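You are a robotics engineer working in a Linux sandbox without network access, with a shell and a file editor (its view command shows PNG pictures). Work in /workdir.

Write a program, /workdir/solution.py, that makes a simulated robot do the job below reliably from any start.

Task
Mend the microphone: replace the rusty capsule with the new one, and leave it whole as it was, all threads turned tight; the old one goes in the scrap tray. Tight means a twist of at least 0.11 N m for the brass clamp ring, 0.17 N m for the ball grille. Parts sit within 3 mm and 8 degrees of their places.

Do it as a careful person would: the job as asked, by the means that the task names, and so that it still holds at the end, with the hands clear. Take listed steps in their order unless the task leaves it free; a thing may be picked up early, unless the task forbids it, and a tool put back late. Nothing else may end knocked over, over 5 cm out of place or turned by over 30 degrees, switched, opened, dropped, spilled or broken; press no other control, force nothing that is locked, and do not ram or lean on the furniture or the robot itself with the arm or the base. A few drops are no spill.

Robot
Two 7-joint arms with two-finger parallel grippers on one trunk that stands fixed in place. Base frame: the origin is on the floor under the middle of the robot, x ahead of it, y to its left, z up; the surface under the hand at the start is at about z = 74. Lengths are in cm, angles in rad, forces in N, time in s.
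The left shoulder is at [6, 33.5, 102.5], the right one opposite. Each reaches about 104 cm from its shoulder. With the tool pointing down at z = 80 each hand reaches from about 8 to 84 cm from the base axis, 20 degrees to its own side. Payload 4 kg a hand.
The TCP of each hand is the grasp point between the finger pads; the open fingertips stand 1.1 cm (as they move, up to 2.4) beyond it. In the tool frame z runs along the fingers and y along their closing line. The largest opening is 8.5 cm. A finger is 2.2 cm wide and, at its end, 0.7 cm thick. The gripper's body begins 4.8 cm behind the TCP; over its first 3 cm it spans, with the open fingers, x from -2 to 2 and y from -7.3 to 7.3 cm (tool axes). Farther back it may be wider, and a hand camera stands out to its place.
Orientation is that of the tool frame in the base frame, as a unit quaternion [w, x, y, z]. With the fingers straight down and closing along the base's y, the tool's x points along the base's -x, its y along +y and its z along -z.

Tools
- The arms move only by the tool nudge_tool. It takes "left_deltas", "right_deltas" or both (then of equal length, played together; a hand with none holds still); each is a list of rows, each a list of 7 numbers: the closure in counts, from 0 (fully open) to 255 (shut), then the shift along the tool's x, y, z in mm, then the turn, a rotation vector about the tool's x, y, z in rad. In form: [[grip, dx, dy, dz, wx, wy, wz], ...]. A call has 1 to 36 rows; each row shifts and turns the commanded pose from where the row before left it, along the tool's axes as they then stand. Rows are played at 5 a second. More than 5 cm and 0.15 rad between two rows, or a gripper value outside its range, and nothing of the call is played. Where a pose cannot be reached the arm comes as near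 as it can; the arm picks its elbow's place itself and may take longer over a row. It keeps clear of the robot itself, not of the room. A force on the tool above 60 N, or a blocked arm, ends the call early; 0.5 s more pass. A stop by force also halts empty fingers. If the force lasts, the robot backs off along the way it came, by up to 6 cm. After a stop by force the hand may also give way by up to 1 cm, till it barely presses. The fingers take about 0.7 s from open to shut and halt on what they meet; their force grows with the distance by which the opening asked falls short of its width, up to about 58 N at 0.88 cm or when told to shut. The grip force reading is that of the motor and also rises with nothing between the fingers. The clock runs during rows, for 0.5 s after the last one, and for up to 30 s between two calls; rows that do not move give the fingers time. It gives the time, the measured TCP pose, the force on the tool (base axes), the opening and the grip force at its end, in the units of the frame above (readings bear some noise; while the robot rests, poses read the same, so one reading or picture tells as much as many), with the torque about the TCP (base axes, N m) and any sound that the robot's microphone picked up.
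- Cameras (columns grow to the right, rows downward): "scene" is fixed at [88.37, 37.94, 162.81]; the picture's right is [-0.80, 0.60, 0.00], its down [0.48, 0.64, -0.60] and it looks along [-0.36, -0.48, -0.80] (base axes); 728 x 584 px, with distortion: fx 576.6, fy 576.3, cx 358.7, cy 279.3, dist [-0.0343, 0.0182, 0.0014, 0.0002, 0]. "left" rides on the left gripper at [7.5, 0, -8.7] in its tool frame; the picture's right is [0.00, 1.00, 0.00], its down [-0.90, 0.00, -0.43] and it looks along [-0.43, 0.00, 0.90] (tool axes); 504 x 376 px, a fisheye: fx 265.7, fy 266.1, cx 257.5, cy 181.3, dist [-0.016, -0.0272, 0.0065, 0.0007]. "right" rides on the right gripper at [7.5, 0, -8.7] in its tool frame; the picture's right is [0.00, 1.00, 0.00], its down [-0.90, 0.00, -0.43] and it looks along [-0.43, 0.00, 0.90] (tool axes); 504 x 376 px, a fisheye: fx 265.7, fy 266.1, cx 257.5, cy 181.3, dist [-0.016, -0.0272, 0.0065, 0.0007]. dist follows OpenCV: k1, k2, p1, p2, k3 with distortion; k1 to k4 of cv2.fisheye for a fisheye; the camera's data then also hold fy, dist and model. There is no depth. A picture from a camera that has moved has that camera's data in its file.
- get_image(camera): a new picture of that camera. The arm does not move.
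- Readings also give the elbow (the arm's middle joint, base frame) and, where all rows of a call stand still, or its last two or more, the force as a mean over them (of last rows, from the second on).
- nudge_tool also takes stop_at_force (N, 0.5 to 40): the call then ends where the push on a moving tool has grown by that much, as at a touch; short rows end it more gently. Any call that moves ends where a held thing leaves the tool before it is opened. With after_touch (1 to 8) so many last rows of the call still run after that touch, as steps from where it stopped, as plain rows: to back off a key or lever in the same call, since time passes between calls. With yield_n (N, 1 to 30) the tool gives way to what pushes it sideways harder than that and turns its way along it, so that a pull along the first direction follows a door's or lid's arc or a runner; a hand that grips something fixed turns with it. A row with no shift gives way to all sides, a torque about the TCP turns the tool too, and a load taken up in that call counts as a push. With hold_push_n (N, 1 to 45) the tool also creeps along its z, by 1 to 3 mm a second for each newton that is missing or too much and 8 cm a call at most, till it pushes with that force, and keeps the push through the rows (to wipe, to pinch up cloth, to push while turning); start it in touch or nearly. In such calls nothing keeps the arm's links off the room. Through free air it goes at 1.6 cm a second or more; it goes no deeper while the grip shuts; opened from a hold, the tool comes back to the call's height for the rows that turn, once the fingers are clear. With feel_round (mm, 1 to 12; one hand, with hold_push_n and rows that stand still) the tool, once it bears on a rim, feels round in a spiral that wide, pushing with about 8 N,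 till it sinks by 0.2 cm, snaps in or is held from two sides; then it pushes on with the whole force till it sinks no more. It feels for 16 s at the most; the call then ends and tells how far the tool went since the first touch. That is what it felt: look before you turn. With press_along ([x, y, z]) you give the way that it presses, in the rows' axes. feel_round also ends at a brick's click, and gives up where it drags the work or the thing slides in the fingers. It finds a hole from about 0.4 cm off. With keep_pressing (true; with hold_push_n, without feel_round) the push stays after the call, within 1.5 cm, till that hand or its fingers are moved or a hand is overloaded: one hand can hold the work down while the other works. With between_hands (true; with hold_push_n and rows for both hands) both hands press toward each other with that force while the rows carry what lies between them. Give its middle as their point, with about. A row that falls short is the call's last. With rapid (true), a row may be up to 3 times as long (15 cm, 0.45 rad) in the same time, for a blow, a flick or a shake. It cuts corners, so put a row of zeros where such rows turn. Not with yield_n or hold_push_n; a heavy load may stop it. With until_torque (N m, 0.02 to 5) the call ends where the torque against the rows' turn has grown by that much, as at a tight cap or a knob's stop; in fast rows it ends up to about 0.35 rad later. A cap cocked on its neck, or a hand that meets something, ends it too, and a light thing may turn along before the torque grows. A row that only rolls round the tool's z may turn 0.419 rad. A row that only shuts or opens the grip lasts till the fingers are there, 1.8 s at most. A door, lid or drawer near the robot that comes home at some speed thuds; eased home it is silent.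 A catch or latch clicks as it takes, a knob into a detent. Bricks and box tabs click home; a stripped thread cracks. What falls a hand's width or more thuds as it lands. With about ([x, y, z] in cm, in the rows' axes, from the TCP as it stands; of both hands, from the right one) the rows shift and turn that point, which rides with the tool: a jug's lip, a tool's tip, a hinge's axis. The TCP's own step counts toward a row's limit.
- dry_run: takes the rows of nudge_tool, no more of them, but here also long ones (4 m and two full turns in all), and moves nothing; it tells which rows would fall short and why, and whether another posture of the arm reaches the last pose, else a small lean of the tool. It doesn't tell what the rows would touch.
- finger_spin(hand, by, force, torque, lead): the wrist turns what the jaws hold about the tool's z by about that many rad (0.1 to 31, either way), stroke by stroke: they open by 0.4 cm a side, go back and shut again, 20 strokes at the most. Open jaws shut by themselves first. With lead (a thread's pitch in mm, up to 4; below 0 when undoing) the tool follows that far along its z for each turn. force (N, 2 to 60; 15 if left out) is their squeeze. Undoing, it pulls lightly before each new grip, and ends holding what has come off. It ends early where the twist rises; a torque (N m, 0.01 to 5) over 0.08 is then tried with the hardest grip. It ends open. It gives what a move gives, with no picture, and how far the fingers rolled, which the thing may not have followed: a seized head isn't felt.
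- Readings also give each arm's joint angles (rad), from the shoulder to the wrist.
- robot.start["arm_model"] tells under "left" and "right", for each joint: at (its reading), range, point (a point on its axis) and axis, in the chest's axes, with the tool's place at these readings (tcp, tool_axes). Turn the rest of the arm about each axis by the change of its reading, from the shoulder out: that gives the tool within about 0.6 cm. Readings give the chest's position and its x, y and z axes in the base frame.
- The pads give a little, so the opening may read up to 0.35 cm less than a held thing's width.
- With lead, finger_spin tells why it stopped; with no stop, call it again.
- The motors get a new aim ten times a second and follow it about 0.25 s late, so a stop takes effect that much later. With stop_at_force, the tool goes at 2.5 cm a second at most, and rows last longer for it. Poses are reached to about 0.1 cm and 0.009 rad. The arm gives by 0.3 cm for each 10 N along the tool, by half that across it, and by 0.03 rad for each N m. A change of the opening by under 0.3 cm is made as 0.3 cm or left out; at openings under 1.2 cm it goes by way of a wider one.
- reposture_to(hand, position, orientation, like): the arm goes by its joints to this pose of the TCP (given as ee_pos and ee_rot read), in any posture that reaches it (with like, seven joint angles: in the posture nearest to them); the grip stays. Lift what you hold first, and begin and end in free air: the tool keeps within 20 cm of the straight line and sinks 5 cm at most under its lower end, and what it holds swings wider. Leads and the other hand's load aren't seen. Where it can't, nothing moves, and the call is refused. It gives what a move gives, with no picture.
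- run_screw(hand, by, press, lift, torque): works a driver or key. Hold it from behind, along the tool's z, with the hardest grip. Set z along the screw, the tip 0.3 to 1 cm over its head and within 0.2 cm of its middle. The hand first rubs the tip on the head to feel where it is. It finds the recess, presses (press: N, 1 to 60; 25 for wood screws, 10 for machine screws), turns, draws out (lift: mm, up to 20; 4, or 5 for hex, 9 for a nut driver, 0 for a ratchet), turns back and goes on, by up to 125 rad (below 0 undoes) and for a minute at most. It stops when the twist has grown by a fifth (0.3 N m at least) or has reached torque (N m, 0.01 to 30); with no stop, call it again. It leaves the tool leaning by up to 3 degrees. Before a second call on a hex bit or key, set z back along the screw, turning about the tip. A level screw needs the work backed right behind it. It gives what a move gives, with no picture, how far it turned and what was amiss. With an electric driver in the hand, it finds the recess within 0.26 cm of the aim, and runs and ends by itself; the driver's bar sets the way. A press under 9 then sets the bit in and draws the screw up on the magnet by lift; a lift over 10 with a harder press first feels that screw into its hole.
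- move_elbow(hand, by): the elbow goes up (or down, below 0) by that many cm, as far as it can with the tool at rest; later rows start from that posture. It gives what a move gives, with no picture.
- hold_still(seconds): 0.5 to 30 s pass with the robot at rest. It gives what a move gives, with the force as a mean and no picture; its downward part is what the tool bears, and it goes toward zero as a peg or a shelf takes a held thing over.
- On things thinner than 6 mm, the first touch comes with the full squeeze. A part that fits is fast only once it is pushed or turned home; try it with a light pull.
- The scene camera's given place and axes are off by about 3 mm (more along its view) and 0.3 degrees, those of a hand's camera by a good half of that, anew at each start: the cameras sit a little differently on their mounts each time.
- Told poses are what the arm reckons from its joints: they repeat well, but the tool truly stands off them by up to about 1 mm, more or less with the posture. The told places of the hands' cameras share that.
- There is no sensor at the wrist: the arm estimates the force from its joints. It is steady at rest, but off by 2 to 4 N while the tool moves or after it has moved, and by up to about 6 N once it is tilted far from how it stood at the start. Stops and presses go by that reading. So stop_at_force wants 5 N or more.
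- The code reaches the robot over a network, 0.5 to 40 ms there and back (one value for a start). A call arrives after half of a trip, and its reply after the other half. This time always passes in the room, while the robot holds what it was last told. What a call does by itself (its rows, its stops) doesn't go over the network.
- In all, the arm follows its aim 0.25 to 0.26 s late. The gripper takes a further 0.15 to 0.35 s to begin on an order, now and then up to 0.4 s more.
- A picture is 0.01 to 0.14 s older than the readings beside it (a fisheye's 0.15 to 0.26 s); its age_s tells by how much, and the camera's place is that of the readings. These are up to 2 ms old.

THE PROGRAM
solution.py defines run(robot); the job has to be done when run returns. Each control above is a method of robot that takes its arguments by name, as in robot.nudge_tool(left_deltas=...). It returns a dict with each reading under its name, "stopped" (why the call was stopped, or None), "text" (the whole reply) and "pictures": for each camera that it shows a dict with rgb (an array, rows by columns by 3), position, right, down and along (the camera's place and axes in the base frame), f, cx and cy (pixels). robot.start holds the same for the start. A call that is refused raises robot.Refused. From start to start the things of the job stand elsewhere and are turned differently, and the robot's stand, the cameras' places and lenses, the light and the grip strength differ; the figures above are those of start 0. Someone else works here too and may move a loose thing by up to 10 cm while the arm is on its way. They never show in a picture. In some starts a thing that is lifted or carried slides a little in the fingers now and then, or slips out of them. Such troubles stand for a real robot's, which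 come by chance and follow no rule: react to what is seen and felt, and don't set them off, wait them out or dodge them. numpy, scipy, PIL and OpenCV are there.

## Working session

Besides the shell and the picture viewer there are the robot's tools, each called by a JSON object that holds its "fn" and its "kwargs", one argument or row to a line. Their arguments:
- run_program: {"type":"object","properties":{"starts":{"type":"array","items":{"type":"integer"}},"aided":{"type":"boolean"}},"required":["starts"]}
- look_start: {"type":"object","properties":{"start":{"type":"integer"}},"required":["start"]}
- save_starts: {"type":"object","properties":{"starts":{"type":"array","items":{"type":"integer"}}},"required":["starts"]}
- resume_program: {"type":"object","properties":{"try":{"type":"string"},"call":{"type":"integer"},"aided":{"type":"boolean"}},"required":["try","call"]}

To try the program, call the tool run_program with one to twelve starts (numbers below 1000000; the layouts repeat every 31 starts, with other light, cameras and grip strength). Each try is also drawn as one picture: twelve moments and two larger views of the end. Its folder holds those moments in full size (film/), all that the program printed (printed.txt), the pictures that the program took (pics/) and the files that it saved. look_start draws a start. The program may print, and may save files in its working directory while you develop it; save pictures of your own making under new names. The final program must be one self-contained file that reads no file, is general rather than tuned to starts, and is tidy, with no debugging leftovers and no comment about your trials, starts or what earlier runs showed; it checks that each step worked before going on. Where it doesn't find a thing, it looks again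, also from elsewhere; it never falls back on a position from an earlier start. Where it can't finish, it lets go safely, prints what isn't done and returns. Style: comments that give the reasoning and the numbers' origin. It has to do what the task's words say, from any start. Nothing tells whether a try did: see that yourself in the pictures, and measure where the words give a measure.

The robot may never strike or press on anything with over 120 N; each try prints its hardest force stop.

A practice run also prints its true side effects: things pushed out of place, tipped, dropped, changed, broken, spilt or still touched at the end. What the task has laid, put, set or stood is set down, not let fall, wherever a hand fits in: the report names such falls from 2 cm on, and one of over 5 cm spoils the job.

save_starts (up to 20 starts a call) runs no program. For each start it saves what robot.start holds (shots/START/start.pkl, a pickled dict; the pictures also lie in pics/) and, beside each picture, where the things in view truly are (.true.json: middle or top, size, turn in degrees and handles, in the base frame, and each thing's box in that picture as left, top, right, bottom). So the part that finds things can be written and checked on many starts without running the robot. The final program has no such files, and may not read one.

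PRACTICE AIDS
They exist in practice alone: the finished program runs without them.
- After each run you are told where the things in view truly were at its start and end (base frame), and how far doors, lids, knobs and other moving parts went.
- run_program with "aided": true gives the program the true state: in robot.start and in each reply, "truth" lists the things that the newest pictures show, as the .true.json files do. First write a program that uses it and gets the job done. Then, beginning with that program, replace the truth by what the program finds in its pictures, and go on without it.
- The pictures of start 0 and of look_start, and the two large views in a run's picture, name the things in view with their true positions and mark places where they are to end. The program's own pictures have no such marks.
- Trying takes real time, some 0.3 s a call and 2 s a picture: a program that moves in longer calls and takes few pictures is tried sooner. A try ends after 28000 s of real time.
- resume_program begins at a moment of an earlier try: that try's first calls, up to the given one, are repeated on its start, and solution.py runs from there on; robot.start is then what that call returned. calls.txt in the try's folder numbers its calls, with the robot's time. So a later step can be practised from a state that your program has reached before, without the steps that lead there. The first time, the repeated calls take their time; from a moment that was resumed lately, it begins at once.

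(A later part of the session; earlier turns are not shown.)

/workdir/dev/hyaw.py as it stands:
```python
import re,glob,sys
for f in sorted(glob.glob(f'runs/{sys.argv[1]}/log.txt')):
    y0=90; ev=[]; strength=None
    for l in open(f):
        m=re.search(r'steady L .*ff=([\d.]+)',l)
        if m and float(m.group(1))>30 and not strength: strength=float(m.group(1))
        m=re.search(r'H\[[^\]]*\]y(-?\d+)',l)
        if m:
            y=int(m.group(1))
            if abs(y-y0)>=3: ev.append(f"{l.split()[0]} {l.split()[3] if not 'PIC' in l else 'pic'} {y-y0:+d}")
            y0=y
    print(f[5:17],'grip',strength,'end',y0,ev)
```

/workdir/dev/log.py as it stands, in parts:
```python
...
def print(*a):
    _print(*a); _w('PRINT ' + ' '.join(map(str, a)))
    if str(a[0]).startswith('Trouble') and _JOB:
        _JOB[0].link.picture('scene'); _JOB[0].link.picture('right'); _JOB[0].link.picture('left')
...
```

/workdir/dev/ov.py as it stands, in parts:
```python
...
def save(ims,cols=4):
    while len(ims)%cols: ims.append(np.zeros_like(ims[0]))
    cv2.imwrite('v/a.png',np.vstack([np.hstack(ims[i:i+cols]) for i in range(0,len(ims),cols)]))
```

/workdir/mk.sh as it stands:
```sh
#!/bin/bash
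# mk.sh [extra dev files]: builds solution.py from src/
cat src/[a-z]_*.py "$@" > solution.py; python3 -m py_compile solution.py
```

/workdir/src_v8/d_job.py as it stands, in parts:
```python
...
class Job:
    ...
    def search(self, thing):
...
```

```bash
cd /workdir; ./mk.sh; cmp solution.py keep/sol_048.py && echo clean again; python3 dev/hyaw.py '050*'; for s in 324 328; do echo == $s; grep -m3 "steady L" runs/050_start$s/log.txt | cut -c1-200; grep -E "unscrew|screw_on" runs/050_start$s/log.txt | grep -v "grip:" | grep -v "w=4.3\|w=6.3\|PIC" | sed -E 's/ R p=\[[^]]*\]//; s/ Lz=[0-9.]+//; s/t=[0-9.]+ \([0-9]+\) //; s/(remove|mount):[a-z]+\///; s/take_off:[a-z]+\///; s/STOP stopped in row/STOP/' | cut -c1-200; done
```

```text
clean again
050_start313 grip 37.5 end 91 []
050_start324 grip None end 86 ['#162 mount:ring/screw_on:ring -3']
050_start328 grip 36.5 end 82 ['#154 mount:ring/screw_on:ring -5']
050_start331 grip 43.6 end 90 []
== 324
#8 t=18.6 (8) remove:grille/take_off:grille/steady L p=[58.97,17.97,95.92] j7=2.43 f=[0.8,-0.3,0.3] tz=-0.19 w=8.52 ff=0.0
#10 t=20.4 (4) remove:grille/take_off:grille/steady L p=[59.0,10.97,84.71] j7=2.59 f=[-0.1,-0.3,0.7] tz=-0.03 w=8.52 ff=0.1
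#12 t=23.4 (6) remove:grille/take_off:grille/steady L p=[59.01,5.99,83.25] j7=2.65 f=[0.1,-1.6,-0.7] tz=-0.17 w=3.76 ff=0.0
#15 unscrew:grille/press_handle L p=[58.98,5.99,83.26] j7=2.65 f=[-2.1,-0.4,7.6] tz=-0.18 w=3.16 ff=29.0 TRUTH G[59.0,6.0,89.7]y90t0
#16 unscrew:grille/straddle:grille/travel j7=-2.56 f=[0.0,0.7,0.1] tz=0.15 w=7.12 ff=0.1 Lfz=7.7 Ltz=-0.21
#17 unscrew:grille/straddle:grille/descend:grille j7=-2.53 f=[0.7,1.5,0.2] tz=-0.04 w=7.12 ff=0.1 Lfz=7.4 Ltz=-0.2 TRUTH G[59.1,6.0,89.7]y90t0
#19 unscrew:grille j7=-2.53 f=[1.6,1.9,-11.1] tz=0.02 w=5.16 ff=23.2 Lfz=7.7 Ltz=-0.12 TRUTH G[59.1,5.9,89.7]y90t0
#20 unscrew:grille j7=2.50 f=[-0.5,3.4,-6.6] tz=-0.15 w=5.16 ff=22.9 Lfz=8.3 Ltz=-0.25 TRUTH G[59.1,5.9,89.8]y39t0
#23 unscrew:grille j7=2.50 f=[2.0,2.0,-10.9] tz=0.07 w=5.16 ff=22.8 Lfz=9.5 Ltz=-0.39 TRUTH G[59.1,5.8,89.9]y-16t1 H[59.0,5.9,82.0]y90t1
#26 unscrew:grille j7=2.50 f=[1.2,0.5,-0.7] tz=-0.03 w=5.24 ff=27.7 Lfz=8.4 Ltz=-0.34 TRUTH G[59.2,5.9,90.5]y-71t2 H[59.0,6.0,82.0]y90t1
#46 unscrew:ring/press_handle L p=[58.98,5.98,83.23] j7=2.65 f=[0.4,-0.3,7.3] tz=-0.32 w=3.16 ff=28.2
#47 unscrew:ring/straddle:ring/travel j7=-2.93 f=[0.5,0.6,0.3] tz=-0.09 w=5.16 ff=0.0 Lfz=7.9 Ltz=-0.37
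#48 unscrew:ring/straddle:ring/descend:ring j7=-2.90 f=[1.0,1.4,-0.7] tz=0.08 w=5.16 ff=0.0 Lfz=7.4 Ltz=-0.33
#50 unscrew:ring j7=-2.90 f=[2.2,2.7,-10.9] tz=0.12 w=3.12 ff=26.2 Lfz=8.4 Ltz=-0.37 TRUTH R[59.0,5.8,88.3]y90t1 O[59.0,5.8,89.3]y90t1 H[59.0,5.9,82.0]y90t1
#51 unscrew:ring j7=2.47 f=[0.9,1.6,-10.1] tz=0.01 w=3.12 ff=25.9 Lfz=8.2 Ltz=-0.37 TRUTH R[59.1,5.9,88.4]y60t0 O[59.1,5.9,89.3]y90t0 H[59.0,5.9,82.0]y90t0
#54 unscrew:ring j7=2.50 f=[0.1,1.6,-10.1] tz=0.03 w=3.08 ff=25.0 Lfz=8.2 Ltz=-0.44 TRUTH R[59.1,5.9,88.5]y7t0
#55 unscrew:ring j7=-2.50 f=[0.5,0.8,0.1] tz=0.06 w=4.4 ff=0.1 Lfz=7.3 Ltz=-0.48 TRUTH R[59.1,5.9,88.5]y8t0 H[59.0,6.0,82.0]y90t0
#57 unscrew:ring j7=2.50 f=[0.7,1.2,-0.8] tz=-0.19 w=3.08 ff=28.7 Lfz=7.3 Ltz=-0.46 TRUTH R[59.2,6.0,89.1]y-47t0
#124 screw_on:ring/lower_on:ring/travel j7=2.30 f=[1.4,0.3,-0.1] tz=0.0 w=3.08 ff=27.9 Lfz=0.1 Ltz=-0.29 TRUTH R[59.1,6.0,95.3]y-148t0
#126 screw_on:ring/lower_on:ring j7=2.27 f=[0.7,0.0,-0.4] tz=-0.05 w=3.08 ff=28.7 Lfz=0.1 Ltz=-0.29 TRUTH R[59.0,5.9,92.6]y-148t1
#127 screw_on:ring/lower_on:ring/sinks j7=2.24 f=[0.6,1.8,0.0] tz=0.12 w=3.08 ff=27.9 Lfz=-0.1 Ltz=-0.34 STOP 17 (right hand): the force on the tool changed by as much as was asked; the commanded pose
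#128 screw_on:ring j7=2.23 f=[0.7,1.6,-1.0] tz=0.1 w=4.4 ff=0.0 Lfz=0.0 Ltz=-0.34 TRUTH H[59.0,6.0,82.0]y91t0
#130 screw_on:ring j7=-2.53 f=[1.0,0.7,0.2] tz=0.05 w=3.08 ff=22.8 Lfz=0.7 Ltz=-0.17 TRUTH N[59.1,6.0,89.3]y118t0 R[59.1,6.0,88.4]y-80t0 H[59.1,6.0,82.0]y90t0
#131 screw_on:ring j7=-2.53 f=[1.4,0.5,0.1] tz=0.03 w=4.4 ff=0.1 Lfz=0.8 Ltz=-0.17 TRUTH N[59.0,6.0,89.3]y118t0 R[59.0,6.0,88.4]y-80t0 H[59.0,6.0,82.0]y91t0
#132 screw_on:ring j7=2.51 f=[0.8,0.0,-0.5] tz=-0.1 w=4.4 ff=0.2 Lfz=0.9 Ltz=-0.16
#134 screw_on:ring j7=-2.44 f=[0.3,1.2,-1.2] tz=-0.01 w=3.12 ff=24.0 Lfz=0.4 Ltz=-0.26 TRUTH N[59.0,5.9,89.3]y118t0 R[59.0,5.9,88.4]y-27t0 H[59.0,6.0,82.0]y90t0
#138 screw_on:ring j7=-0.11 f=[0.0,-0.5,1.5] tz=0.09 w=3.04 ff=28.6 Lfz=0.3 Ltz=-0.29 TRUTH N[59.1,6.0,89.3]y118t0 R[59.1,6.0,88.3]y-116t0 H[59.1,6.0,82.0]y90t0
#139 screw_on:ring j7=-0.11 f=[1.7,0.4,-0.5] tz=0.14 w=4.4 ff=0.1 Lfz=0.6 Ltz=-0.23 TRUTH N[59.0,6.0,89.3]y118t0 R[59.0,6.0,88.3]y-116t0 H[59.0,6.0,82.0]y90t0
#141 screw_on:ring j7=-0.25 f=[1.8,1.0,-0.7] tz=-0.06 w=3.04 ff=23.8 Lfz=0.2 Ltz=-0.27 TRUTH R[59.0,6.0,88.3]y-125t0
#142 screw_on:ring j7=-0.25 f=[1.4,0.7,-0.6] tz=-0.11 w=4.4 ff=0.1 Lfz=0.3 Ltz=-0.23 TRUTH H[59.1,6.0,82.0]y91t0
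#144 screw_on:ring j7=-0.39 f=[0.7,0.9,-0.6] tz=0.27 w=3.04 ff=23.4 Lfz=1.0 Ltz=-0.29 TRUTH R[59.0,6.0,88.3]y-133t0 H[59.0,6.0,82.0]y90t0
#145 screw_on:ring j7=-0.39 f=[0.3,1.1,-0.4] tz=0.14 w=4.4 ff=0.1 Lfz=0.6 Ltz=-0.27 TRUTH H[59.0,6.0,82.0]y91t0
#147 screw_on:ring j7=-0.52 f=[0.5,0.7,-1.1] tz=0.22 w=3.04 ff=22.8 Lfz=0.7 Ltz=-0.41 TRUTH R[59.0,6.0,88.3]y-141t0 H[59.0,6.0,82.0]y90t0
#148 screw_on:ring j7=-0.53 f=[0.6,0.9,-1.1] tz=0.07 w=4.4 ff=0.0 Lfz=0.1 Ltz=-0.21 TRUTH H[59.0,6.0,82.0]y91t0
#150 screw_on:ring j7=-0.67 f=[1.2,0.6,-0.2] tz=0.21 w=3.08 ff=23.2 Lfz=0.0 Ltz=-0.39 TRUTH R[59.0,6.0,88.3]y-149t0 H[59.0,6.0,82.0]y90t0
#151 screw_on:ring j7=-0.67 f=[1.3,0.7,-0.2] tz=0.13 w=4.4 ff=0.1 Lfz=0.0 Ltz=-0.16 TRUTH H[59.0,6.0,82.0]y91t0
#153 screw_on:ring j7=-0.80 f=[2.0,0.6,-0.5] tz=0.32 w=3.12 ff=24.6 Lfz=0.5 Ltz=-0.56 TRUTH R[59.0,6.0,88.3]y-150t0
#156 screw_on:ring j7=-0.94 f=[1.5,0.7,-0.2] tz=0.28 w=3.16 ff=26.1 Lfz=0.7 Ltz=-0.41 TRUTH R[59.0,6.0,88.3]y-150t0
#159 screw_on:ring j7=-1.08 f=[1.0,1.2,-0.8] tz=0.01 w=3.08 ff=24.2 Lfz=0.6 Ltz=-0.24
#160 screw_on:ring j7=-1.08 f=[0.8,1.1,-0.8] tz=-0.03 w=4.4 ff=0.1 Lfz=0.7 Ltz=-0.19
#162 screw_on:ring j7=-1.21 f=[1.0,1.1,-0.4] tz=0.42 w=3.08 ff=28.8 Lfz=0.4 Ltz=-0.59 TRUTH N[59.0,6.0,89.3]y114t0 R[59.0,6.0,88.3]y-153t0 H[59.0,6.0,82.0]y87t0
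#163 screw_on:ring j7=-1.23 f=[0.9,1.0,-0.2] tz=0.06 w=4.4 ff=0.0 Lfz=-0.4 Ltz=-0.16 TRUTH N[59.1,6.1,89.3]y115t0 R[59.1,6.1,88.3]y-153t0
#165 screw_on:ring j7=-1.36 f=[0.5,1.1,1.1] tz=0.37 w=3.16 ff=25.1 Lfz=-0.1 Ltz=-0.61 TRUTH N[59.0,6.1,89.3]y114t0 R[59.0,6.1,88.3]y-154t0 H[59.0,6.0,82.0]y86t0
#195 screw_on:grille/lower_on:grille/travel j7=2.32 f=[0.7,0.0,-0.7] tz=-0.09 w=5.24 ff=25.2 Lfz=-0.7 Ltz=-0.09 TRUTH N[59.0,6.0,89.3]y114t0 G[59.1,6.0,97.4]y-172t0
#197 screw_on:grille/lower_on:grille j7=2.31 f=[0.9,1.4,0.0] tz=0.02 w=5.24 ff=25.5 Lfz=-0.7 Ltz=-0.09 TRUTH G[59.1,5.9,95.3]y-172t0
#198 screw_on:grille/lower_on:grille/sinks j7=2.26 f=[0.9,0.6,0.8] tz=-0.13 w=5.24 ff=26.2 Lfz=-0.9 Ltz=-0.07 STOP 22 (right hand): the force on the tool changed by as much as was asked; the commanded
#199 screw_on:grille j7=2.26 f=[1.1,0.4,0.4] tz=-0.09 w=6.4 ff=0.1 Lfz=-1.0 Ltz=-0.09
#201 screw_on:grille j7=-2.52 f=[1.6,0.2,2.3] tz=0.14 w=5.24 ff=28.6 Lfz=-1.3 Ltz=-0.37 TRUTH G[59.1,6.0,89.9]y-106t0
#202 screw_on:grille j7=-2.52 f=[1.5,0.0,-0.1] tz=0.0 w=6.4 ff=0.0 Lfz=-1.0 Ltz=-0.38
#203 screw_on:grille j7=2.48 f=[1.2,1.0,0.1] tz=-0.14 w=6.4 ff=0.0 Lfz=-0.7 Ltz=-0.39
#205 screw_on:grille j7=-2.47 f=[1.4,0.7,2.1] tz=0.11 w=5.12 ff=22.4 Lfz=-0.2 Ltz=-0.17 TRUTH G[59.1,6.0,89.8]y-51t0 H[59.1,6.0,82.0]y86t0
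#209 screw_on:grille j7=-1.67 f=[1.5,-1.1,1.9] tz=0.01 w=5.2 ff=28.5 Lfz=0.0 Ltz=-0.18 TRUTH G[59.1,6.0,89.7]y47t0 H[59.0,6.0,82.0]y86t0
#210 screw_on:grille j7=-1.67 f=[0.6,-0.7,0.4] tz=-0.01 w=6.4 ff=0.1 Lfz=0.1 Ltz=-0.17 TRUTH H[59.1,6.0,82.0]y86t0
#212 screw_on:grille j7=-1.81 f=[1.4,0.2,0.1] tz=-0.07 w=5.2 ff=28.0 Lfz=0.1 Ltz=-0.15 TRUTH F[59.1,6.0,90.4]y52t0 G[59.1,6.0,89.7]y39t0
#213 screw_on:grille j7=-1.81 f=[1.0,0.0,0.2] tz=-0.09 w=6.4 ff=0.0 Lfz=0.4 Ltz=-0.13 TRUTH F[59.1,6.0,90.4]y53t0 H[59.1,6.0,82.0]y86t0
#215 screw_on:grille j7=-1.95 f=[1.3,-0.1,2.0] tz=0.12 w=5.2 ff=28.0 Lfz=0.4 Ltz=-0.2 TRUTH F[59.1,6.0,90.4]y52t0 G[59.1,6.0,89.7]y30t0 H[59.0,6.0,82.0]y86t0
#216 screw_on:grille j7=-1.95 f=[1.1,-0.3,-0.2] tz=0.12 w=6.4 ff=0.1 Lfz=0.5 Ltz=-0.22 TRUTH F[59.1,6.0,90.4]y53t0 H[59.1,6.0,82.0]y86t0
#218 screw_on:grille j7=-2.09 f=[0.7,0.4,0.0] tz=0.07 w=5.2 ff=27.8 Lfz=0.6 Ltz=-0.44 TRUTH F[59.1,6.0,90.4]y52t0 G[59.1,6.0,89.7]y22t0
#219 screw_on:grille j7=-2.09 f=[0.5,0.6,-0.1] tz=-0.09 w=6.4 ff=0.1 Lfz=0.5 Ltz=-0.32 TRUTH F[59.1,6.0,90.4]y53t0
#221 screw_on:grille j7=-2.22 f=[0.7,0.2,2.3] tz=0.35 w=5.12 ff=26.5 Lfz=0.8 Ltz=-0.51 TRUTH R[59.1,6.0,88.3]y-154t0 G[59.1,6.0,89.7]y18t0 H[59.0,6.0,82.0]y86t0
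== 328
#8 t=18.1 (7) remove:grille/take_off:grille/steady L p=[59.08,17.99,95.96] j7=2.43 f=[-0.9,4.5,0.8] tz=0.33 w=8.51 ff=0.0
#10 t=19.9 (3) remove:grille/take_off:grille/steady L p=[59.08,11.04,84.6] j7=2.60 f=[1.4,4.9,1.7] tz=0.14 w=8.51 ff=0.1
#12 t=22.6 (6) remove:grille/take_off:grille/steady L p=[58.99,6.01,83.19] j7=2.65 f=[-0.4,4.0,1.8] tz=0.13 w=3.81 ff=0.0
#15 unscrew:grille/press_handle L p=[58.99,6.02,83.2] j7=2.65 f=[-2.1,5.5,9.8] tz=0.16 w=3.17 ff=36.8
#16 unscrew:grille/straddle:grille/travel j7=-2.56 f=[-1.7,0.0,0.8] tz=0.05 w=7.23 ff=0.0 Lfz=9.5 Ltz=0.12
#17 unscrew:grille/straddle:grille/descend:grille j7=-2.52 f=[-0.2,-1.1,1.8] tz=0.23 w=7.23 ff=0.0 Lfz=9.9 Ltz=0.13
#19 unscrew:grille j7=-2.53 f=[1.5,0.3,-9.4] tz=0.1 w=5.15 ff=35.8 Lfz=9.9 Ltz=0.19 TRUTH G[59.0,5.9,89.7]y90t0
#20 unscrew:grille j7=2.49 f=[0.7,-0.3,-7.4] tz=0.04 w=5.15 ff=35.3 Lfz=9.9 Ltz=0.21 TRUTH G[59.0,5.9,89.8]y38t0
#21 unscrew:grille j7=-2.49 f=[-0.5,0.6,-0.5] tz=0.11 w=6.4 ff=0.1 Lfz=9.9 Ltz=0.14 TRUTH G[59.0,6.0,89.8]y38t0
#23 unscrew:grille j7=2.49 f=[-0.2,-0.8,-10.1] tz=0.05 w=5.15 ff=35.6 Lfz=10.8 Ltz=0.11 TRUTH G[59.0,5.9,89.9]y-16t0
#24 unscrew:grille j7=-2.50 f=[0.2,-1.1,0.1] tz=0.07 w=6.4 ff=0.1 Lfz=10.2 Ltz=0.06 TRUTH G[59.0,6.0,89.9]y-16t0
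#26 unscrew:grille j7=2.50 f=[-1.1,0.1,-0.4] tz=-0.11 w=5.25 ff=35.8 Lfz=9.7 Ltz=0.45 TRUTH G[59.0,5.9,90.5]y-71t1
#46 unscrew:ring/press_handle L p=[59.03,5.97,83.2] j7=2.65 f=[-2.1,4.3,9.0] tz=0.51 w=3.17 ff=36.8 TRUTH R[59.0,6.0,88.3]y90t0 O[59.0,6.0,89.3]y90t0
#47 unscrew:ring/straddle:ring/travel j7=-2.91 f=[-0.7,-1.1,1.4] tz=0.11 w=5.25 ff=0.1 Lfz=10.1 Ltz=0.49
#48 unscrew:ring/straddle:ring/descend:ring j7=-2.88 f=[-1.1,-1.3,0.5] tz=0.28 w=5.25 ff=0.1 Lfz=10.3 Ltz=0.51 TRUTH R[59.0,5.9,88.3]y90t0 O[59.0,5.9,89.3]y90t0
#50 unscrew:ring j7=-2.88 f=[1.3,1.7,-9.9] tz=0.19 w=3.17 ff=36.9 Lfz=10.9 Ltz=0.5 TRUTH R[59.0,5.9,88.3]y90t0 O[59.0,5.9,89.3]y90t0
#51 unscrew:ring j7=2.44 f=[0.6,0.7,-8.7] tz=0.06 w=3.17 ff=36.4 Lfz=10.7 Ltz=0.42 TRUTH R[59.0,5.9,88.4]y58t0
#54 unscrew:ring j7=2.50 f=[0.8,1.0,-9.0] tz=0.11 w=3.14 ff=35.7 Lfz=11.5 Ltz=0.47 TRUTH R[59.0,5.9,88.5]y4t0 O[59.0,5.9,89.3]y90t0
#55 unscrew:ring j7=-2.50 f=[0.2,-0.2,0.4] tz=0.09 w=4.45 ff=0.1 Lfz=11.3 Ltz=0.43 TRUTH R[59.0,5.9,88.5]y5t0
#57 unscrew:ring j7=2.50 f=[-1.5,-0.9,0.4] tz=0.04 w=3.04 ff=35.9 Lfz=9.8 Ltz=0.1 TRUTH R[59.1,6.0,89.2]y-49t0 O[59.0,6.0,89.3]y90t0
#125 screw_on:ring/lower_on:ring/travel j7=2.30 f=[-1.0,-0.6,0.1] tz=0.02 w=3.04 ff=36.2 Lfz=3.2 Ltz=0.23 TRUTH R[59.1,5.9,95.2]y-150t0
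#127 screw_on:ring/lower_on:ring j7=2.27 f=[1.3,0.1,1.4] tz=0.06 w=3.04 ff=35.9 Lfz=3.3 Ltz=0.26 TRUTH R[59.0,5.9,92.6]y-150t1
#128 screw_on:ring/lower_on:ring/sinks j7=2.23 f=[-1.0,-2.0,1.6] tz=0.16 w=3.04 ff=36.7 Lfz=3.2 Ltz=0.37 STOP 17 (right hand): the force on the tool changed by as much as was asked; the commanded pose
#129 screw_on:ring j7=2.23 f=[0.0,-0.4,1.8] tz=0.09 w=4.42 ff=0.0 Lfz=3.3 Ltz=0.36 TRUTH N[59.0,6.0,89.3]y87t0
#131 screw_on:ring j7=-2.54 f=[0.4,-1.9,3.2] tz=0.05 w=3.04 ff=36.4 Lfz=3.0 Ltz=0.09 TRUTH R[59.0,6.0,88.4]y-81t0
#132 screw_on:ring j7=-2.54 f=[-0.7,-0.8,1.2] tz=0.1 w=4.42 ff=0.0 Lfz=2.8 Ltz=0.08
#133 screw_on:ring j7=2.52 f=[-1.8,-0.8,0.2] tz=0.05 w=4.42 ff=0.0 Lfz=3.1 Ltz=0.08
#135 screw_on:ring j7=-2.41 f=[-1.3,-0.1,1.6] tz=-0.03 w=3.14 ff=35.6 Lfz=3.9 Ltz=0.23 TRUTH R[59.0,6.0,88.4]y-28t0
#139 screw_on:ring j7=-0.09 f=[-0.2,-1.1,3.6] tz=0.11 w=3.07 ff=36.8 Lfz=3.5 Ltz=0.2 TRUTH R[59.0,6.0,88.3]y-118t0
#140 screw_on:ring j7=-0.08 f=[-0.8,-0.9,2.3] tz=0.12 w=4.42 ff=0.1 Lfz=3.6 Ltz=0.25
#142 screw_on:ring j7=-0.22 f=[-1.4,-0.4,0.3] tz=0.15 w=3.07 ff=36.1 Lfz=3.9 Ltz=0.21 TRUTH R[59.0,6.0,88.3]y-126t0
#143 screw_on:ring j7=-0.22 f=[-1.3,-0.6,0.2] tz=0.12 w=4.42 ff=0.1 Lfz=3.9 Ltz=0.26
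#145 screw_on:ring j7=-0.35 f=[-0.9,-1.0,2.0] tz=0.13 w=3.07 ff=35.7 Lfz=3.7 Ltz=0.15 TRUTH R[59.0,6.0,88.3]y-135t0
#146 screw_on:ring j7=-0.36 f=[-1.6,-1.3,1.4] tz=0.05 w=4.42 ff=0.2 Lfz=3.9 Ltz=0.19
#148 screw_on:ring j7=-0.49 f=[-0.9,0.0,2.4] tz=0.32 w=3.04 ff=36.6 Lfz=3.6 Ltz=-0.01 TRUTH R[59.0,6.0,88.3]y-143t0
#149 screw_on:ring j7=-0.50 f=[-1.2,0.5,1.9] tz=0.15 w=4.42 ff=0.1 Lfz=3.4 Ltz=0.2
#151 screw_on:ring j7=-0.64 f=[-0.7,-0.4,0.2] tz=0.3 w=3.04 ff=36.3 Lfz=3.1 Ltz=-0.04 TRUTH R[59.0,6.0,88.3]y-151t0
#152 screw_on:ring j7=-0.64 f=[-0.5,-0.8,0.2] tz=0.12 w=4.42 ff=0.1 Lfz=3.4 Ltz=0.16 TRUTH R[59.0,6.0,88.3]y-150t0
#154 screw_on:ring j7=-0.76 f=[0.3,-0.9,1.3] tz=0.52 w=3.07 ff=36.3 Lfz=2.8 Ltz=-0.37 TRUTH N[59.0,6.0,89.3]y82t0 R[59.0,6.0,88.3]y-157t0 H[59.0,6.0,82.0]y85t0
#155 screw_on:ring j7=-0.78 f=[-0.9,-1.6,1.7] tz=0.08 w=4.42 ff=0.0 Lfz=2.6 Ltz=0.2 TRUTH N[59.0,6.1,89.3]y82t0 R[59.0,6.1,88.3]y-156t0
#184 screw_on:grille/lower_on:grille/travel j7=2.39 f=[-0.3,-2.9,-0.7] tz=0.16 w=5.25 ff=36.6 Lfz=2.6 Ltz=0.08 TRUTH G[59.0,6.0,97.3]y-173t0
#186 screw_on:grille/lower_on:grille j7=2.37 f=[-0.8,-0.4,0.3] tz=0.2 w=5.25 ff=36.3 Lfz=2.5 Ltz=0.07 TRUTH G[59.1,6.0,95.3]y-173t0
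#187 screw_on:grille/lower_on:grille/sinks j7=2.35 f=[0.3,-0.3,1.8] tz=0.28 w=5.18 ff=35.2 Lfz=3.0 Ltz=0.07 STOP 22 (right hand): the force on the tool changed by as much as was asked; the commanded p
#190 screw_on:grille j7=-2.46 f=[-0.4,0.7,0.3] tz=0.13 w=5.18 ff=28.0 Lfz=2.7 Ltz=0.15 TRUTH F[59.0,5.9,90.4]y89t0 N[59.0,5.9,89.3]y81t0 R[59.0,5.9,88.3]y-157t0 G[59.0,5.9,89.9]y-112t0 H[59.0,6.0,82.0
#194 screw_on:grille j7=-2.50 f=[0.9,0.5,3.4] tz=0.15 w=5.12 ff=21.4 Lfz=1.7 Ltz=0.09 TRUTH N[59.0,6.0,89.3]y81t0 G[59.0,6.0,89.8]y-59t0 H[59.0,6.0,82.0]y84t0
#198 screw_on:grille j7=-1.65 f=[-0.1,-0.3,1.9] tz=0.22 w=5.18 ff=30.3 Lfz=1.6 Ltz=0.26 TRUTH F[59.0,5.9,90.4]y89t0 N[59.0,5.9,89.3]y81t0 R[59.0,5.9,88.3]y-157t0 G[59.0,5.9,89.7]y45t0
#201 screw_on:grille j7=-1.79 f=[-1.4,-2.0,0.8] tz=0.13 w=5.18 ff=28.0 Lfz=2.3 Ltz=0.2 TRUTH F[59.1,6.0,90.4]y89t0 G[59.0,6.0,89.7]y37t0
#202 screw_on:grille j7=-1.80 f=[-1.3,-0.9,1.0] tz=0.1 w=6.4 ff=0.1 Lfz=2.2 Ltz=0.22
#204 screw_on:grille j7=-1.93 f=[-0.4,0.9,3.8] tz=0.23 w=5.18 ff=28.6 Lfz=2.5 Ltz=0.17 TRUTH G[59.0,6.0,89.7]y29t0
#205 screw_on:grille j7=-1.93 f=[0.1,0.1,1.1] tz=0.16 w=6.4 ff=0.0 Lfz=2.5 Ltz=0.26 TRUTH F[59.1,6.0,90.4]y89t0
#207 screw_on:grille j7=-2.07 f=[-1.1,0.3,1.5] tz=0.34 w=5.18 ff=28.1 Lfz=2.2 Ltz=0.04 TRUTH F[59.0,6.0,90.4]y88t0 G[59.0,6.0,89.7]y20t0
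#208 screw_on:grille j7=-2.08 f=[-1.1,0.3,1.4] tz=0.15 w=6.4 ff=0.1 Lfz=2.4 Ltz=0.22 TRUTH F[59.1,6.0,90.4]y89t0
#210 screw_on:grille j7=-2.21 f=[-1.8,-1.8,3.4] tz=0.35 w=5.12 ff=21.2 Lfz=2.7 Ltz=0.01 TRUTH F[59.0,6.0,90.4]y88t0 G[59.0,6.0,89.7]y16t0
#213 screw_on:grille j7=-2.35 f=[-2.1,-1.1,0.9] tz=0.54 w=5.12 ff=21.5 Lfz=2.8 Ltz=-0.12 TRUTH F[59.1,6.0,90.4]y87t0 N[59.0,6.0,89.3]y80t0 R[59.0,6.0,88.3]y-159t0 G[59.0,6.0,89.7]y8t0 H[59.0,6.0,82.0]
#216 screw_on:grille j7=-2.49 f=[-1.7,-0.5,0.3] tz=0.48 w=5.12 ff=24.3 Lfz=3.2 Ltz=-0.27 TRUTH F[59.1,6.0,90.4]y85t0 N[59.0,6.0,89.3]y78t0 R[59.0,6.0,88.3]y-160t0 G[59.0,6.0,89.7]y1t0 H[59.0,6.0,82.0]
#217 screw_on:grille j7=-2.50 f=[-1.6,-0.3,-0.1] tz=0.08 w=6.4 ff=0.1 Lfz=2.8 Ltz=0.19 TRUTH F[59.1,6.0,90.4]y86t0 N[59.0,6.0,89.3]y79t0 G[59.0,6.0,89.7]y2t0 H[59.0,6.0,82.0]y82t0
```

```bash
cd /workdir; cat > dev/twists.py <<'E'
# per screwing: (turned, twist reading, true turn of part against handle) for each stroke
import re,glob,numpy as np,pickle
out=[]
for f in sorted(glob.glob('runs/04[2-6]*/log.txt')+glob.glob('runs/05*/log.txt')):
    seq=[]; prev=None; grip=None
    for l in open(f):
        if l.startswith('PRINT') and seq:
            if 'is tight' in l: out.append((f[5:17],part,seq))
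            seq=[]
        m=re.match(r'#\d+ t=\S+ \S+ (\S+) R p=\S+ j7=(\S+) f=\S+ tz=(\S+) w=(\S+) ff=(\S+) Lz=\S+ Lfz=\S+ Ltz=(\S+)',l)
        if not m: continue
        w=m.group(1); j,tz,op,ff,lt=map(float,m.groups()[1:])
        if re.search(r'screw_on:\w+/grip',w): grip=j; prev=None; part=w.split(':')[-1]
        elif re.search(r'screw_on:\w+$',w) and grip is not None:
            if prev is None: prev=(j,tz-lt)
            else: seq.append((grip-prev[0],(prev[1]-tz+lt)/2)); grip=None
pickle.dump(out,open('dev/twists.pk','wb'))
for p,need in(('ring',.11),('grille',.17)):
    S=[s for _,q,s in out if q==p]; print(p,len(S))
    free=np.array([t for s in S for d,t in s if d>.5]); print(' long strokes: mean %.3f sd %.3f max %.3f n %d'%(free.mean(),free.std(),free.max(),len(free)))
    for k in range(9):
        v=np.array([[t for d,t in s if d<=.5][k] for s in S if sum(d<=.5 for d,t in s)>k])
        if len(v): print('  short',k+1,'n',len(v),'mean %.3f sd %.3f min %.2f max %.2f'%(v.mean(),v.std(),v.min(),v.max()))
    for h in(.14,.16,.18,.2):
        ends=[]
        for s in S:
            e=0;k=0
            for d,t in s:
                k+=d<=.5; e=max(0,e+t-need)
                if e>h: ends.append(k); break
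            else: ends.append(-k)
        print('  sum rule',h,dict(zip(*map(np.ndarray.tolist,np.unique(ends,return_counts=True)))))
E
python3 dev/twists.py
```

```text
ring 42
 long strokes: mean 0.004 sd 0.040 max 0.195 n 142
  short 1 n 42 mean 0.023 sd 0.025 min -0.02 max 0.07
  short 2 n 42 mean 0.042 sd 0.037 min -0.04 max 0.11
  short 3 n 42 mean 0.099 sd 0.066 min -0.06 max 0.22
  short 4 n 42 mean 0.140 sd 0.062 min 0.01 max 0.25
  short 5 n 36 mean 0.208 sd 0.099 min 0.08 max 0.51
  short 6 n 24 mean 0.240 sd 0.081 min 0.07 max 0.42
  short 7 n 11 mean 0.362 sd 0.153 min 0.05 max 0.53
  short 8 n 2 mean 0.348 sd 0.047 min 0.30 max 0.39
  short 9 n 1 mean 0.410 sd 0.000 min 0.41 max 0.41
  sum rule 0.14 {4: 7, 5: 14, 6: 13, 7: 8}
  sum rule 0.16 {-6: 1, -5: 2, -4: 1, 4: 6, 5: 12, 6: 12, 7: 8}
  sum rule 0.18 {-7: 2, -6: 1, -5: 3, -4: 2, 4: 4, 5: 12, 6: 11, 7: 7}
  sum rule 0.2 {-7: 2, -6: 4, -5: 4, -4: 4, 4: 2, 5: 11, 6: 8, 7: 7}
grille 33
 long strokes: mean 0.015 sd 0.049 max 0.230 n 123
  short 1 n 33 mean 0.022 sd 0.039 min -0.09 max 0.11
  short 2 n 33 mean 0.051 sd 0.045 min -0.08 max 0.17
  short 3 n 33 mean 0.101 sd 0.079 min -0.01 max 0.27
  short 4 n 33 mean 0.175 sd 0.106 min -0.06 max 0.38
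  short 5 n 29 mean 0.241 sd 0.104 min 0.02 max 0.43
  short 6 n 19 mean 0.248 sd 0.119 min 0.06 max 0.49
  short 7 n 12 mean 0.325 sd 0.131 min 0.09 max 0.62
  short 8 n 5 mean 0.312 sd 0.101 min 0.20 max 0.46
  short 9 n 2 mean 0.315 sd 0.025 min 0.29 max 0.34
  sum rule 0.14 {4: 5, 5: 12, 6: 6, 7: 6, 8: 2, 9: 2}
  sum rule 0.16 {-7: 1, -5: 1, 4: 4, 5: 10, 6: 7, 7: 6, 8: 2, 9: 2}
  sum rule 0.18 {-9: 1, -7: 1, -5: 3, -4: 2, 4: 2, 5: 8, 6: 6, 7: 7, 8: 2, 9: 1}
  sum rule 0.2 {-9: 2, -7: 1, -6: 1, -5: 3, -4: 2, 4: 2, 5: 8, 6: 5, 7: 7, 8: 2}
```

```bash
cd /workdir; cat > dev/twists2.py <<'E'
# twist reading against the true angle still missing to the full 720 / 900 degrees
import re,glob,numpy as np,pickle
rows=[];ends=[]
for f in sorted(glob.glob('runs/04[2-6]*/log.txt')+glob.glob('runs/05*/log.txt')):
    y={}; on=None; prev=None; grip=None; seq=[]
    for l in open(f):
        for k,v in re.findall(r'([GRH])\[[^\]]*\]y(-?\d+)',l): y[k]=int(v)
        if l.startswith('PRINT') and on:
            if 'is tight' in l: rows+=[(part,)+s for s in seq]; ends.append((f[5:17],part,seq))
            on=None; seq=[]
        m=re.match(r'#\d+ t=\S+ \S+ (\S+) R p=\S+ j7=(\S+) f=\S+ tz=(\S+) w=(\S+) ff=(\S+) Lz=\S+ Lfz=\S+ Ltz=(\S+)',l)
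        if not m: continue
        w=m.group(1); j,tz,op,ff,lt=map(float,m.groups()[1:])
        if re.search(r'screw_on:\w+/grip',w):
            part=w.split(':')[-1]; K='G' if part=='grille' else 'R'
            if not on: on=True; y0=y[K]-y['H']; cmd=0
            grip=j; prev=None
        elif re.search(r'screw_on:\w+$',w) and grip is not None:
            if prev is None: prev=(j,tz-lt,ff)
            else:
                cmd+=np.degrees(grip-prev[0]); true=y0-(y[K]-y['H']); true+=360*round((cmd-true)/360)
                seq.append(((900 if K=='G' else 720)-true,(prev[1]-tz+lt)/2,grip-prev[0],prev[2])); grip=None
pickle.dump(ends,open('dev/twists2.pk','wb'))
for p in('ring','grille'):
    A=np.array([r[1:] for r in rows if r[0]==p]); print(p)
    for a,b in((60,2000),(40,60),(32,40),(26,32),(21,26),(17,21),(13,17),(9,13),(5,9),(1,5),(-3,1),(-20,-3)):
        v=A[(A[:,0]>=a)&(A[:,0]<b),1]
        if len(v): print(f'  missing {a:3d}..{b:4d}: n {len(v):3d} mean {v.mean():.3f} sd {v.std():.3f} max {v.max():.2f}')
    print('  missing at the stop:',sorted(int(s[-1][0]) for _,q,s in ends if q==p))
for n,q,s in ends:
    if s[-1][0]>=7: print(n,q,[(int(a),round(t,2)) for a,t,d,ff in s[-5:]])
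E
python3 dev/twists2.py
```

```text
ring
  missing  60..2000: n 147 mean 0.006 sd 0.039 max 0.20
  missing  32..  40: n  35 mean 0.004 sd 0.031 max 0.07
  missing  26..  32: n  13 mean 0.018 sd 0.023 max 0.08
  missing  21..  26: n  36 mean 0.044 sd 0.022 max 0.08
  missing  17..  21: n   9 mean 0.086 sd 0.017 max 0.12
  missing  13..  17: n  34 mean 0.097 sd 0.034 max 0.21
  missing   9..  13: n  11 mean 0.145 sd 0.037 max 0.23
  missing   5..   9: n  32 mean 0.172 sd 0.047 max 0.26
  missing   1..   5: n  10 mean 0.199 sd 0.046 max 0.27
  missing  -3..   1: n  56 mean 0.276 sd 0.119 max 0.53
  missing -20..  -3: n   1 mean 0.240 sd 0.000 max 0.24
  missing at the stop: [-9, -2, -2, -1, -1, -1, -1, -1, -1, -1, -1, -1, -1, -1, -1, -1, -1, -1, -1, -1, -1, -1, -1, -1, 0, 0, 0, 0, 0, 0, 0, 0, 0, 0, 0, 0, 0, 1, 2, 2, 5, 6]
grille
  missing  60..2000: n 123 mean 0.014 sd 0.047 max 0.23
  missing  40..  60: n  31 mean 0.015 sd 0.052 max 0.13
  missing  32..  40: n  26 mean 0.028 sd 0.028 max 0.09
  missing  26..  32: n  10 mean 0.032 sd 0.013 max 0.05
  missing  21..  26: n  32 mean 0.081 sd 0.037 max 0.17
  missing  17..  21: n   5 mean 0.124 sd 0.058 max 0.17
  missing  13..  17: n  29 mean 0.175 sd 0.044 max 0.28
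  missing   9..  13: n  11 mean 0.210 sd 0.088 max 0.38
  missing   5..   9: n  26 mean 0.269 sd 0.068 max 0.41
  missing   1..   5: n  15 mean 0.322 sd 0.040 max 0.40
  missing  -3..   1: n  14 mean 0.386 sd 0.100 max 0.62
  missing at the stop: [-1, -1, -1, 0, 0, 0, 0, 0, 0, 0, 0, 0, 0, 1, 1, 1, 1, 1, 1, 1, 1, 2, 2, 3, 4, 7, 7, 8, 8, 8, 8, 8, 12]
044_start282 grille [(40, -0.02), (32, 0.05), (24, 0.08), (15, 0.18), (8, 0.37)]
044_start284 grille [(39, 0.0), (31, 0.05), (23, 0.1), (15, 0.17), (7, 0.31)]
045_start278 grille [(32, 0.03), (24, 0.08), (17, 0.17), (14, 0.25), (7, 0.25)]
045_start281 grille [(40, 0.13), (32, 0.09), (24, 0.12), (16, 0.17), (8, 0.34)]
046_start285 grille [(41, 0.05), (32, -0.02), (24, 0.07), (16, 0.17), (8, 0.34)]
046_start293 grille [(40, 0.01), (32, 0.03), (23, 0.09), (15, 0.2), (8, 0.41)]
046_start295 grille [(40, 0.03), (32, 0.02), (23, 0.08), (15, 0.28), (8, 0.34)]
050_start324 grille [(41, 0.01), (33, 0.02), (24, -0.01), (16, 0.14), (12, 0.38)]
```

```bash
cd /workdir; python3 - <<'E'
import glob,re
from PIL import Image, ImageDraw
def names(s): return sorted(p.split('/')[-1][:-4] for p in glob.glob(f'runs/049_start{s}/pics/*.png'))
print(names(321)); print(names(325))
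a=names(321)[-8:-2]; b=[n for n in names(325) if 55<int(n[:3])<215]
L=[(321,n) for n in a]+[(325,n) for n in b]
W,H=300,224
im=Image.new('RGB',(6*W,(len(L)+5)//6*H))
for i,(s,n) in enumerate(L):
    p=Image.open(f'runs/049_start{s}/pics/{n}.png').convert('RGB').resize((W,H)); ImageDraw.Draw(p).text((4,4),f'{s} {n}',fill='yellow'); im.paste(p,(i%6*W,i//6*H))
im.save('v/troubles049.png')
E
```

```text
['000_left', '000_right', '000_scene', '006_right', '009_right', '011_right', '014_right', '017_right', '020_right', '022_right', '050_right', '065_right', '090_right', '110_right', '112_right', '118_right', '120_right', '122_right', '125_right', '127_right', '130_right', '132_right', '134_right', '142_right', '156_right', '158_right', '166_right', '206_right', '209_right', '224_right', '226_right', '228_right', '234_right', '236_right', '239_right', '241_right', '243_right', '251_right', '294_right']
['000_left', '000_right', '000_scene', '006_right', '009_right', '011_right', '014_right', '017_right', '045_right', '060_right', '102_right', '120_right', '122_right', '128_right', '131_right', '133_right', '135_right', '137_right', '141_right', '143_right', '145_right', '153_right', '163_right', '165_right', '167_right', '169_right', '172_right', '179_right', '227_right', '229_right', '244_right', '246_right', '248_right', '255_right', '305_right']
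```

View /workdir/v/troubles049.png

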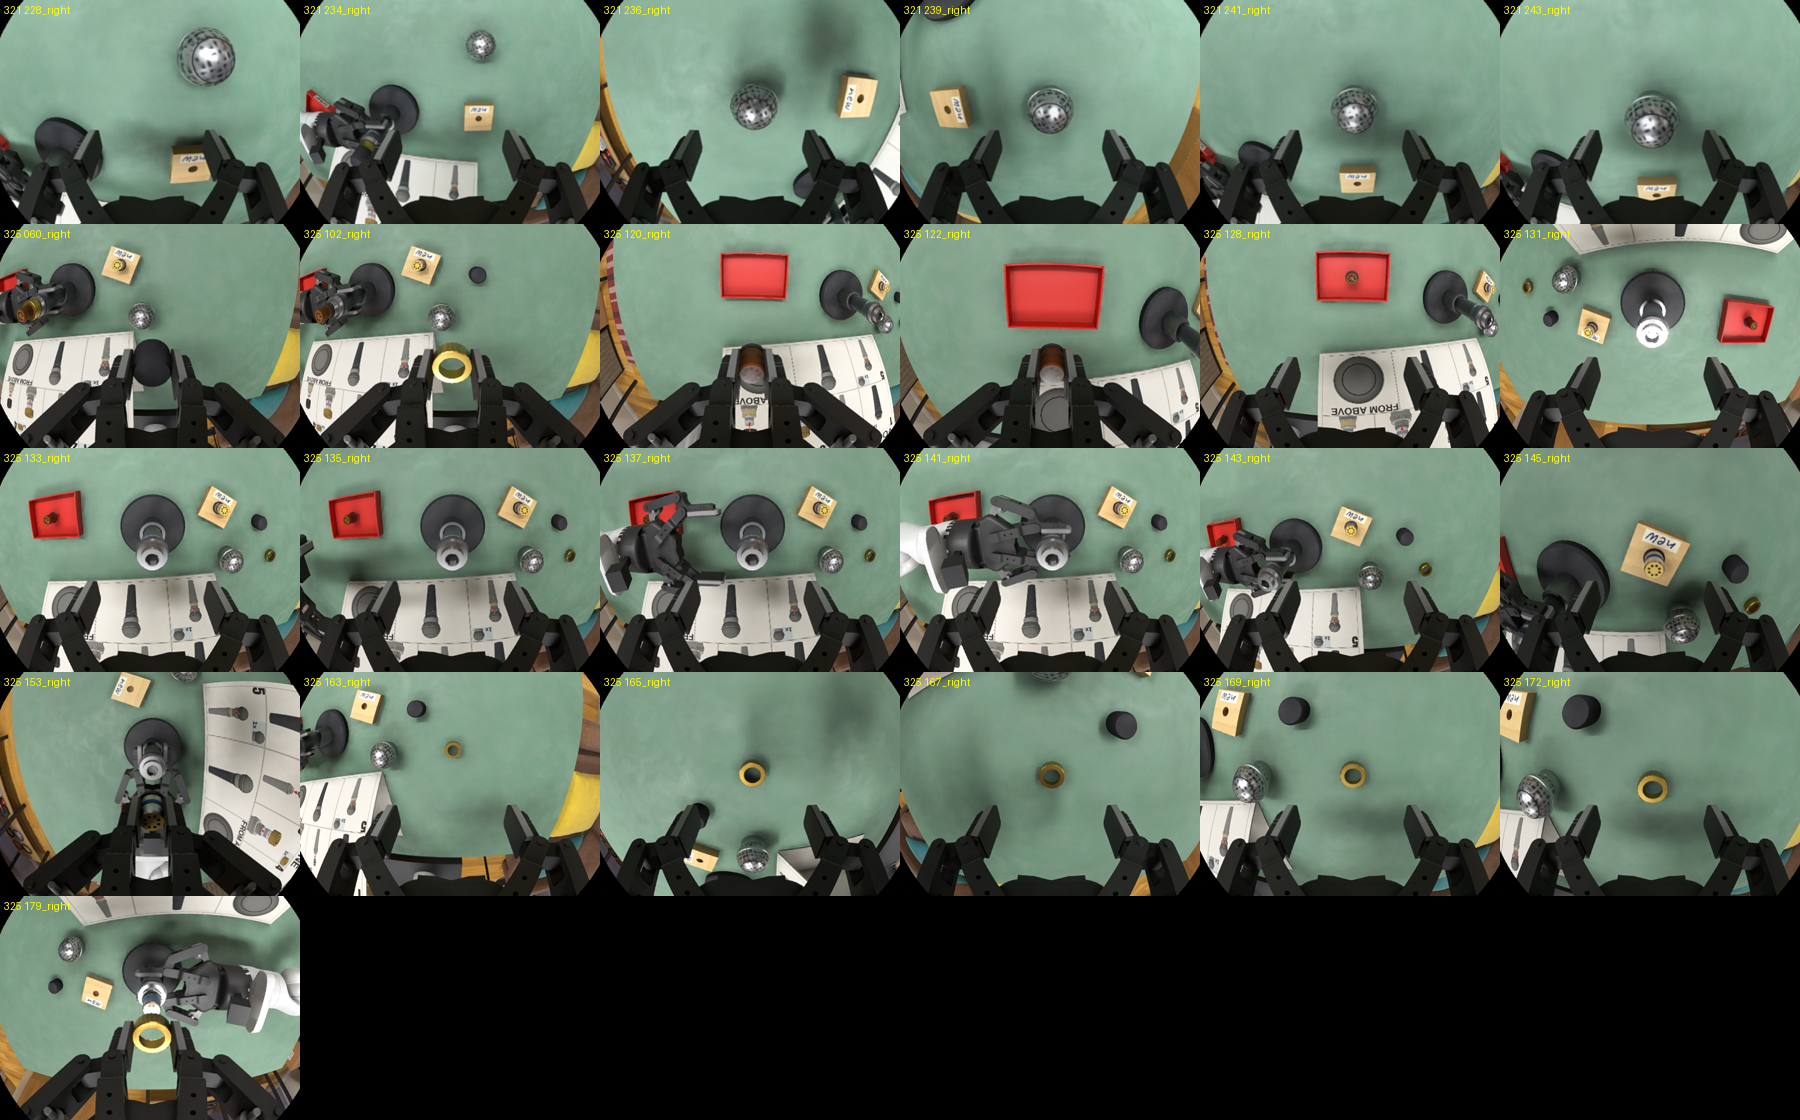

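```bash
cd /workdir; cmp solution.py keep/sol_048.py && echo "clean final"; wc -l solution.py; grep -nE "open\(|pickle|truth|_LOG|start [0-9]|run [0-9]|TODO" solution.py
```

```text
clean final
1159 solution.py
```

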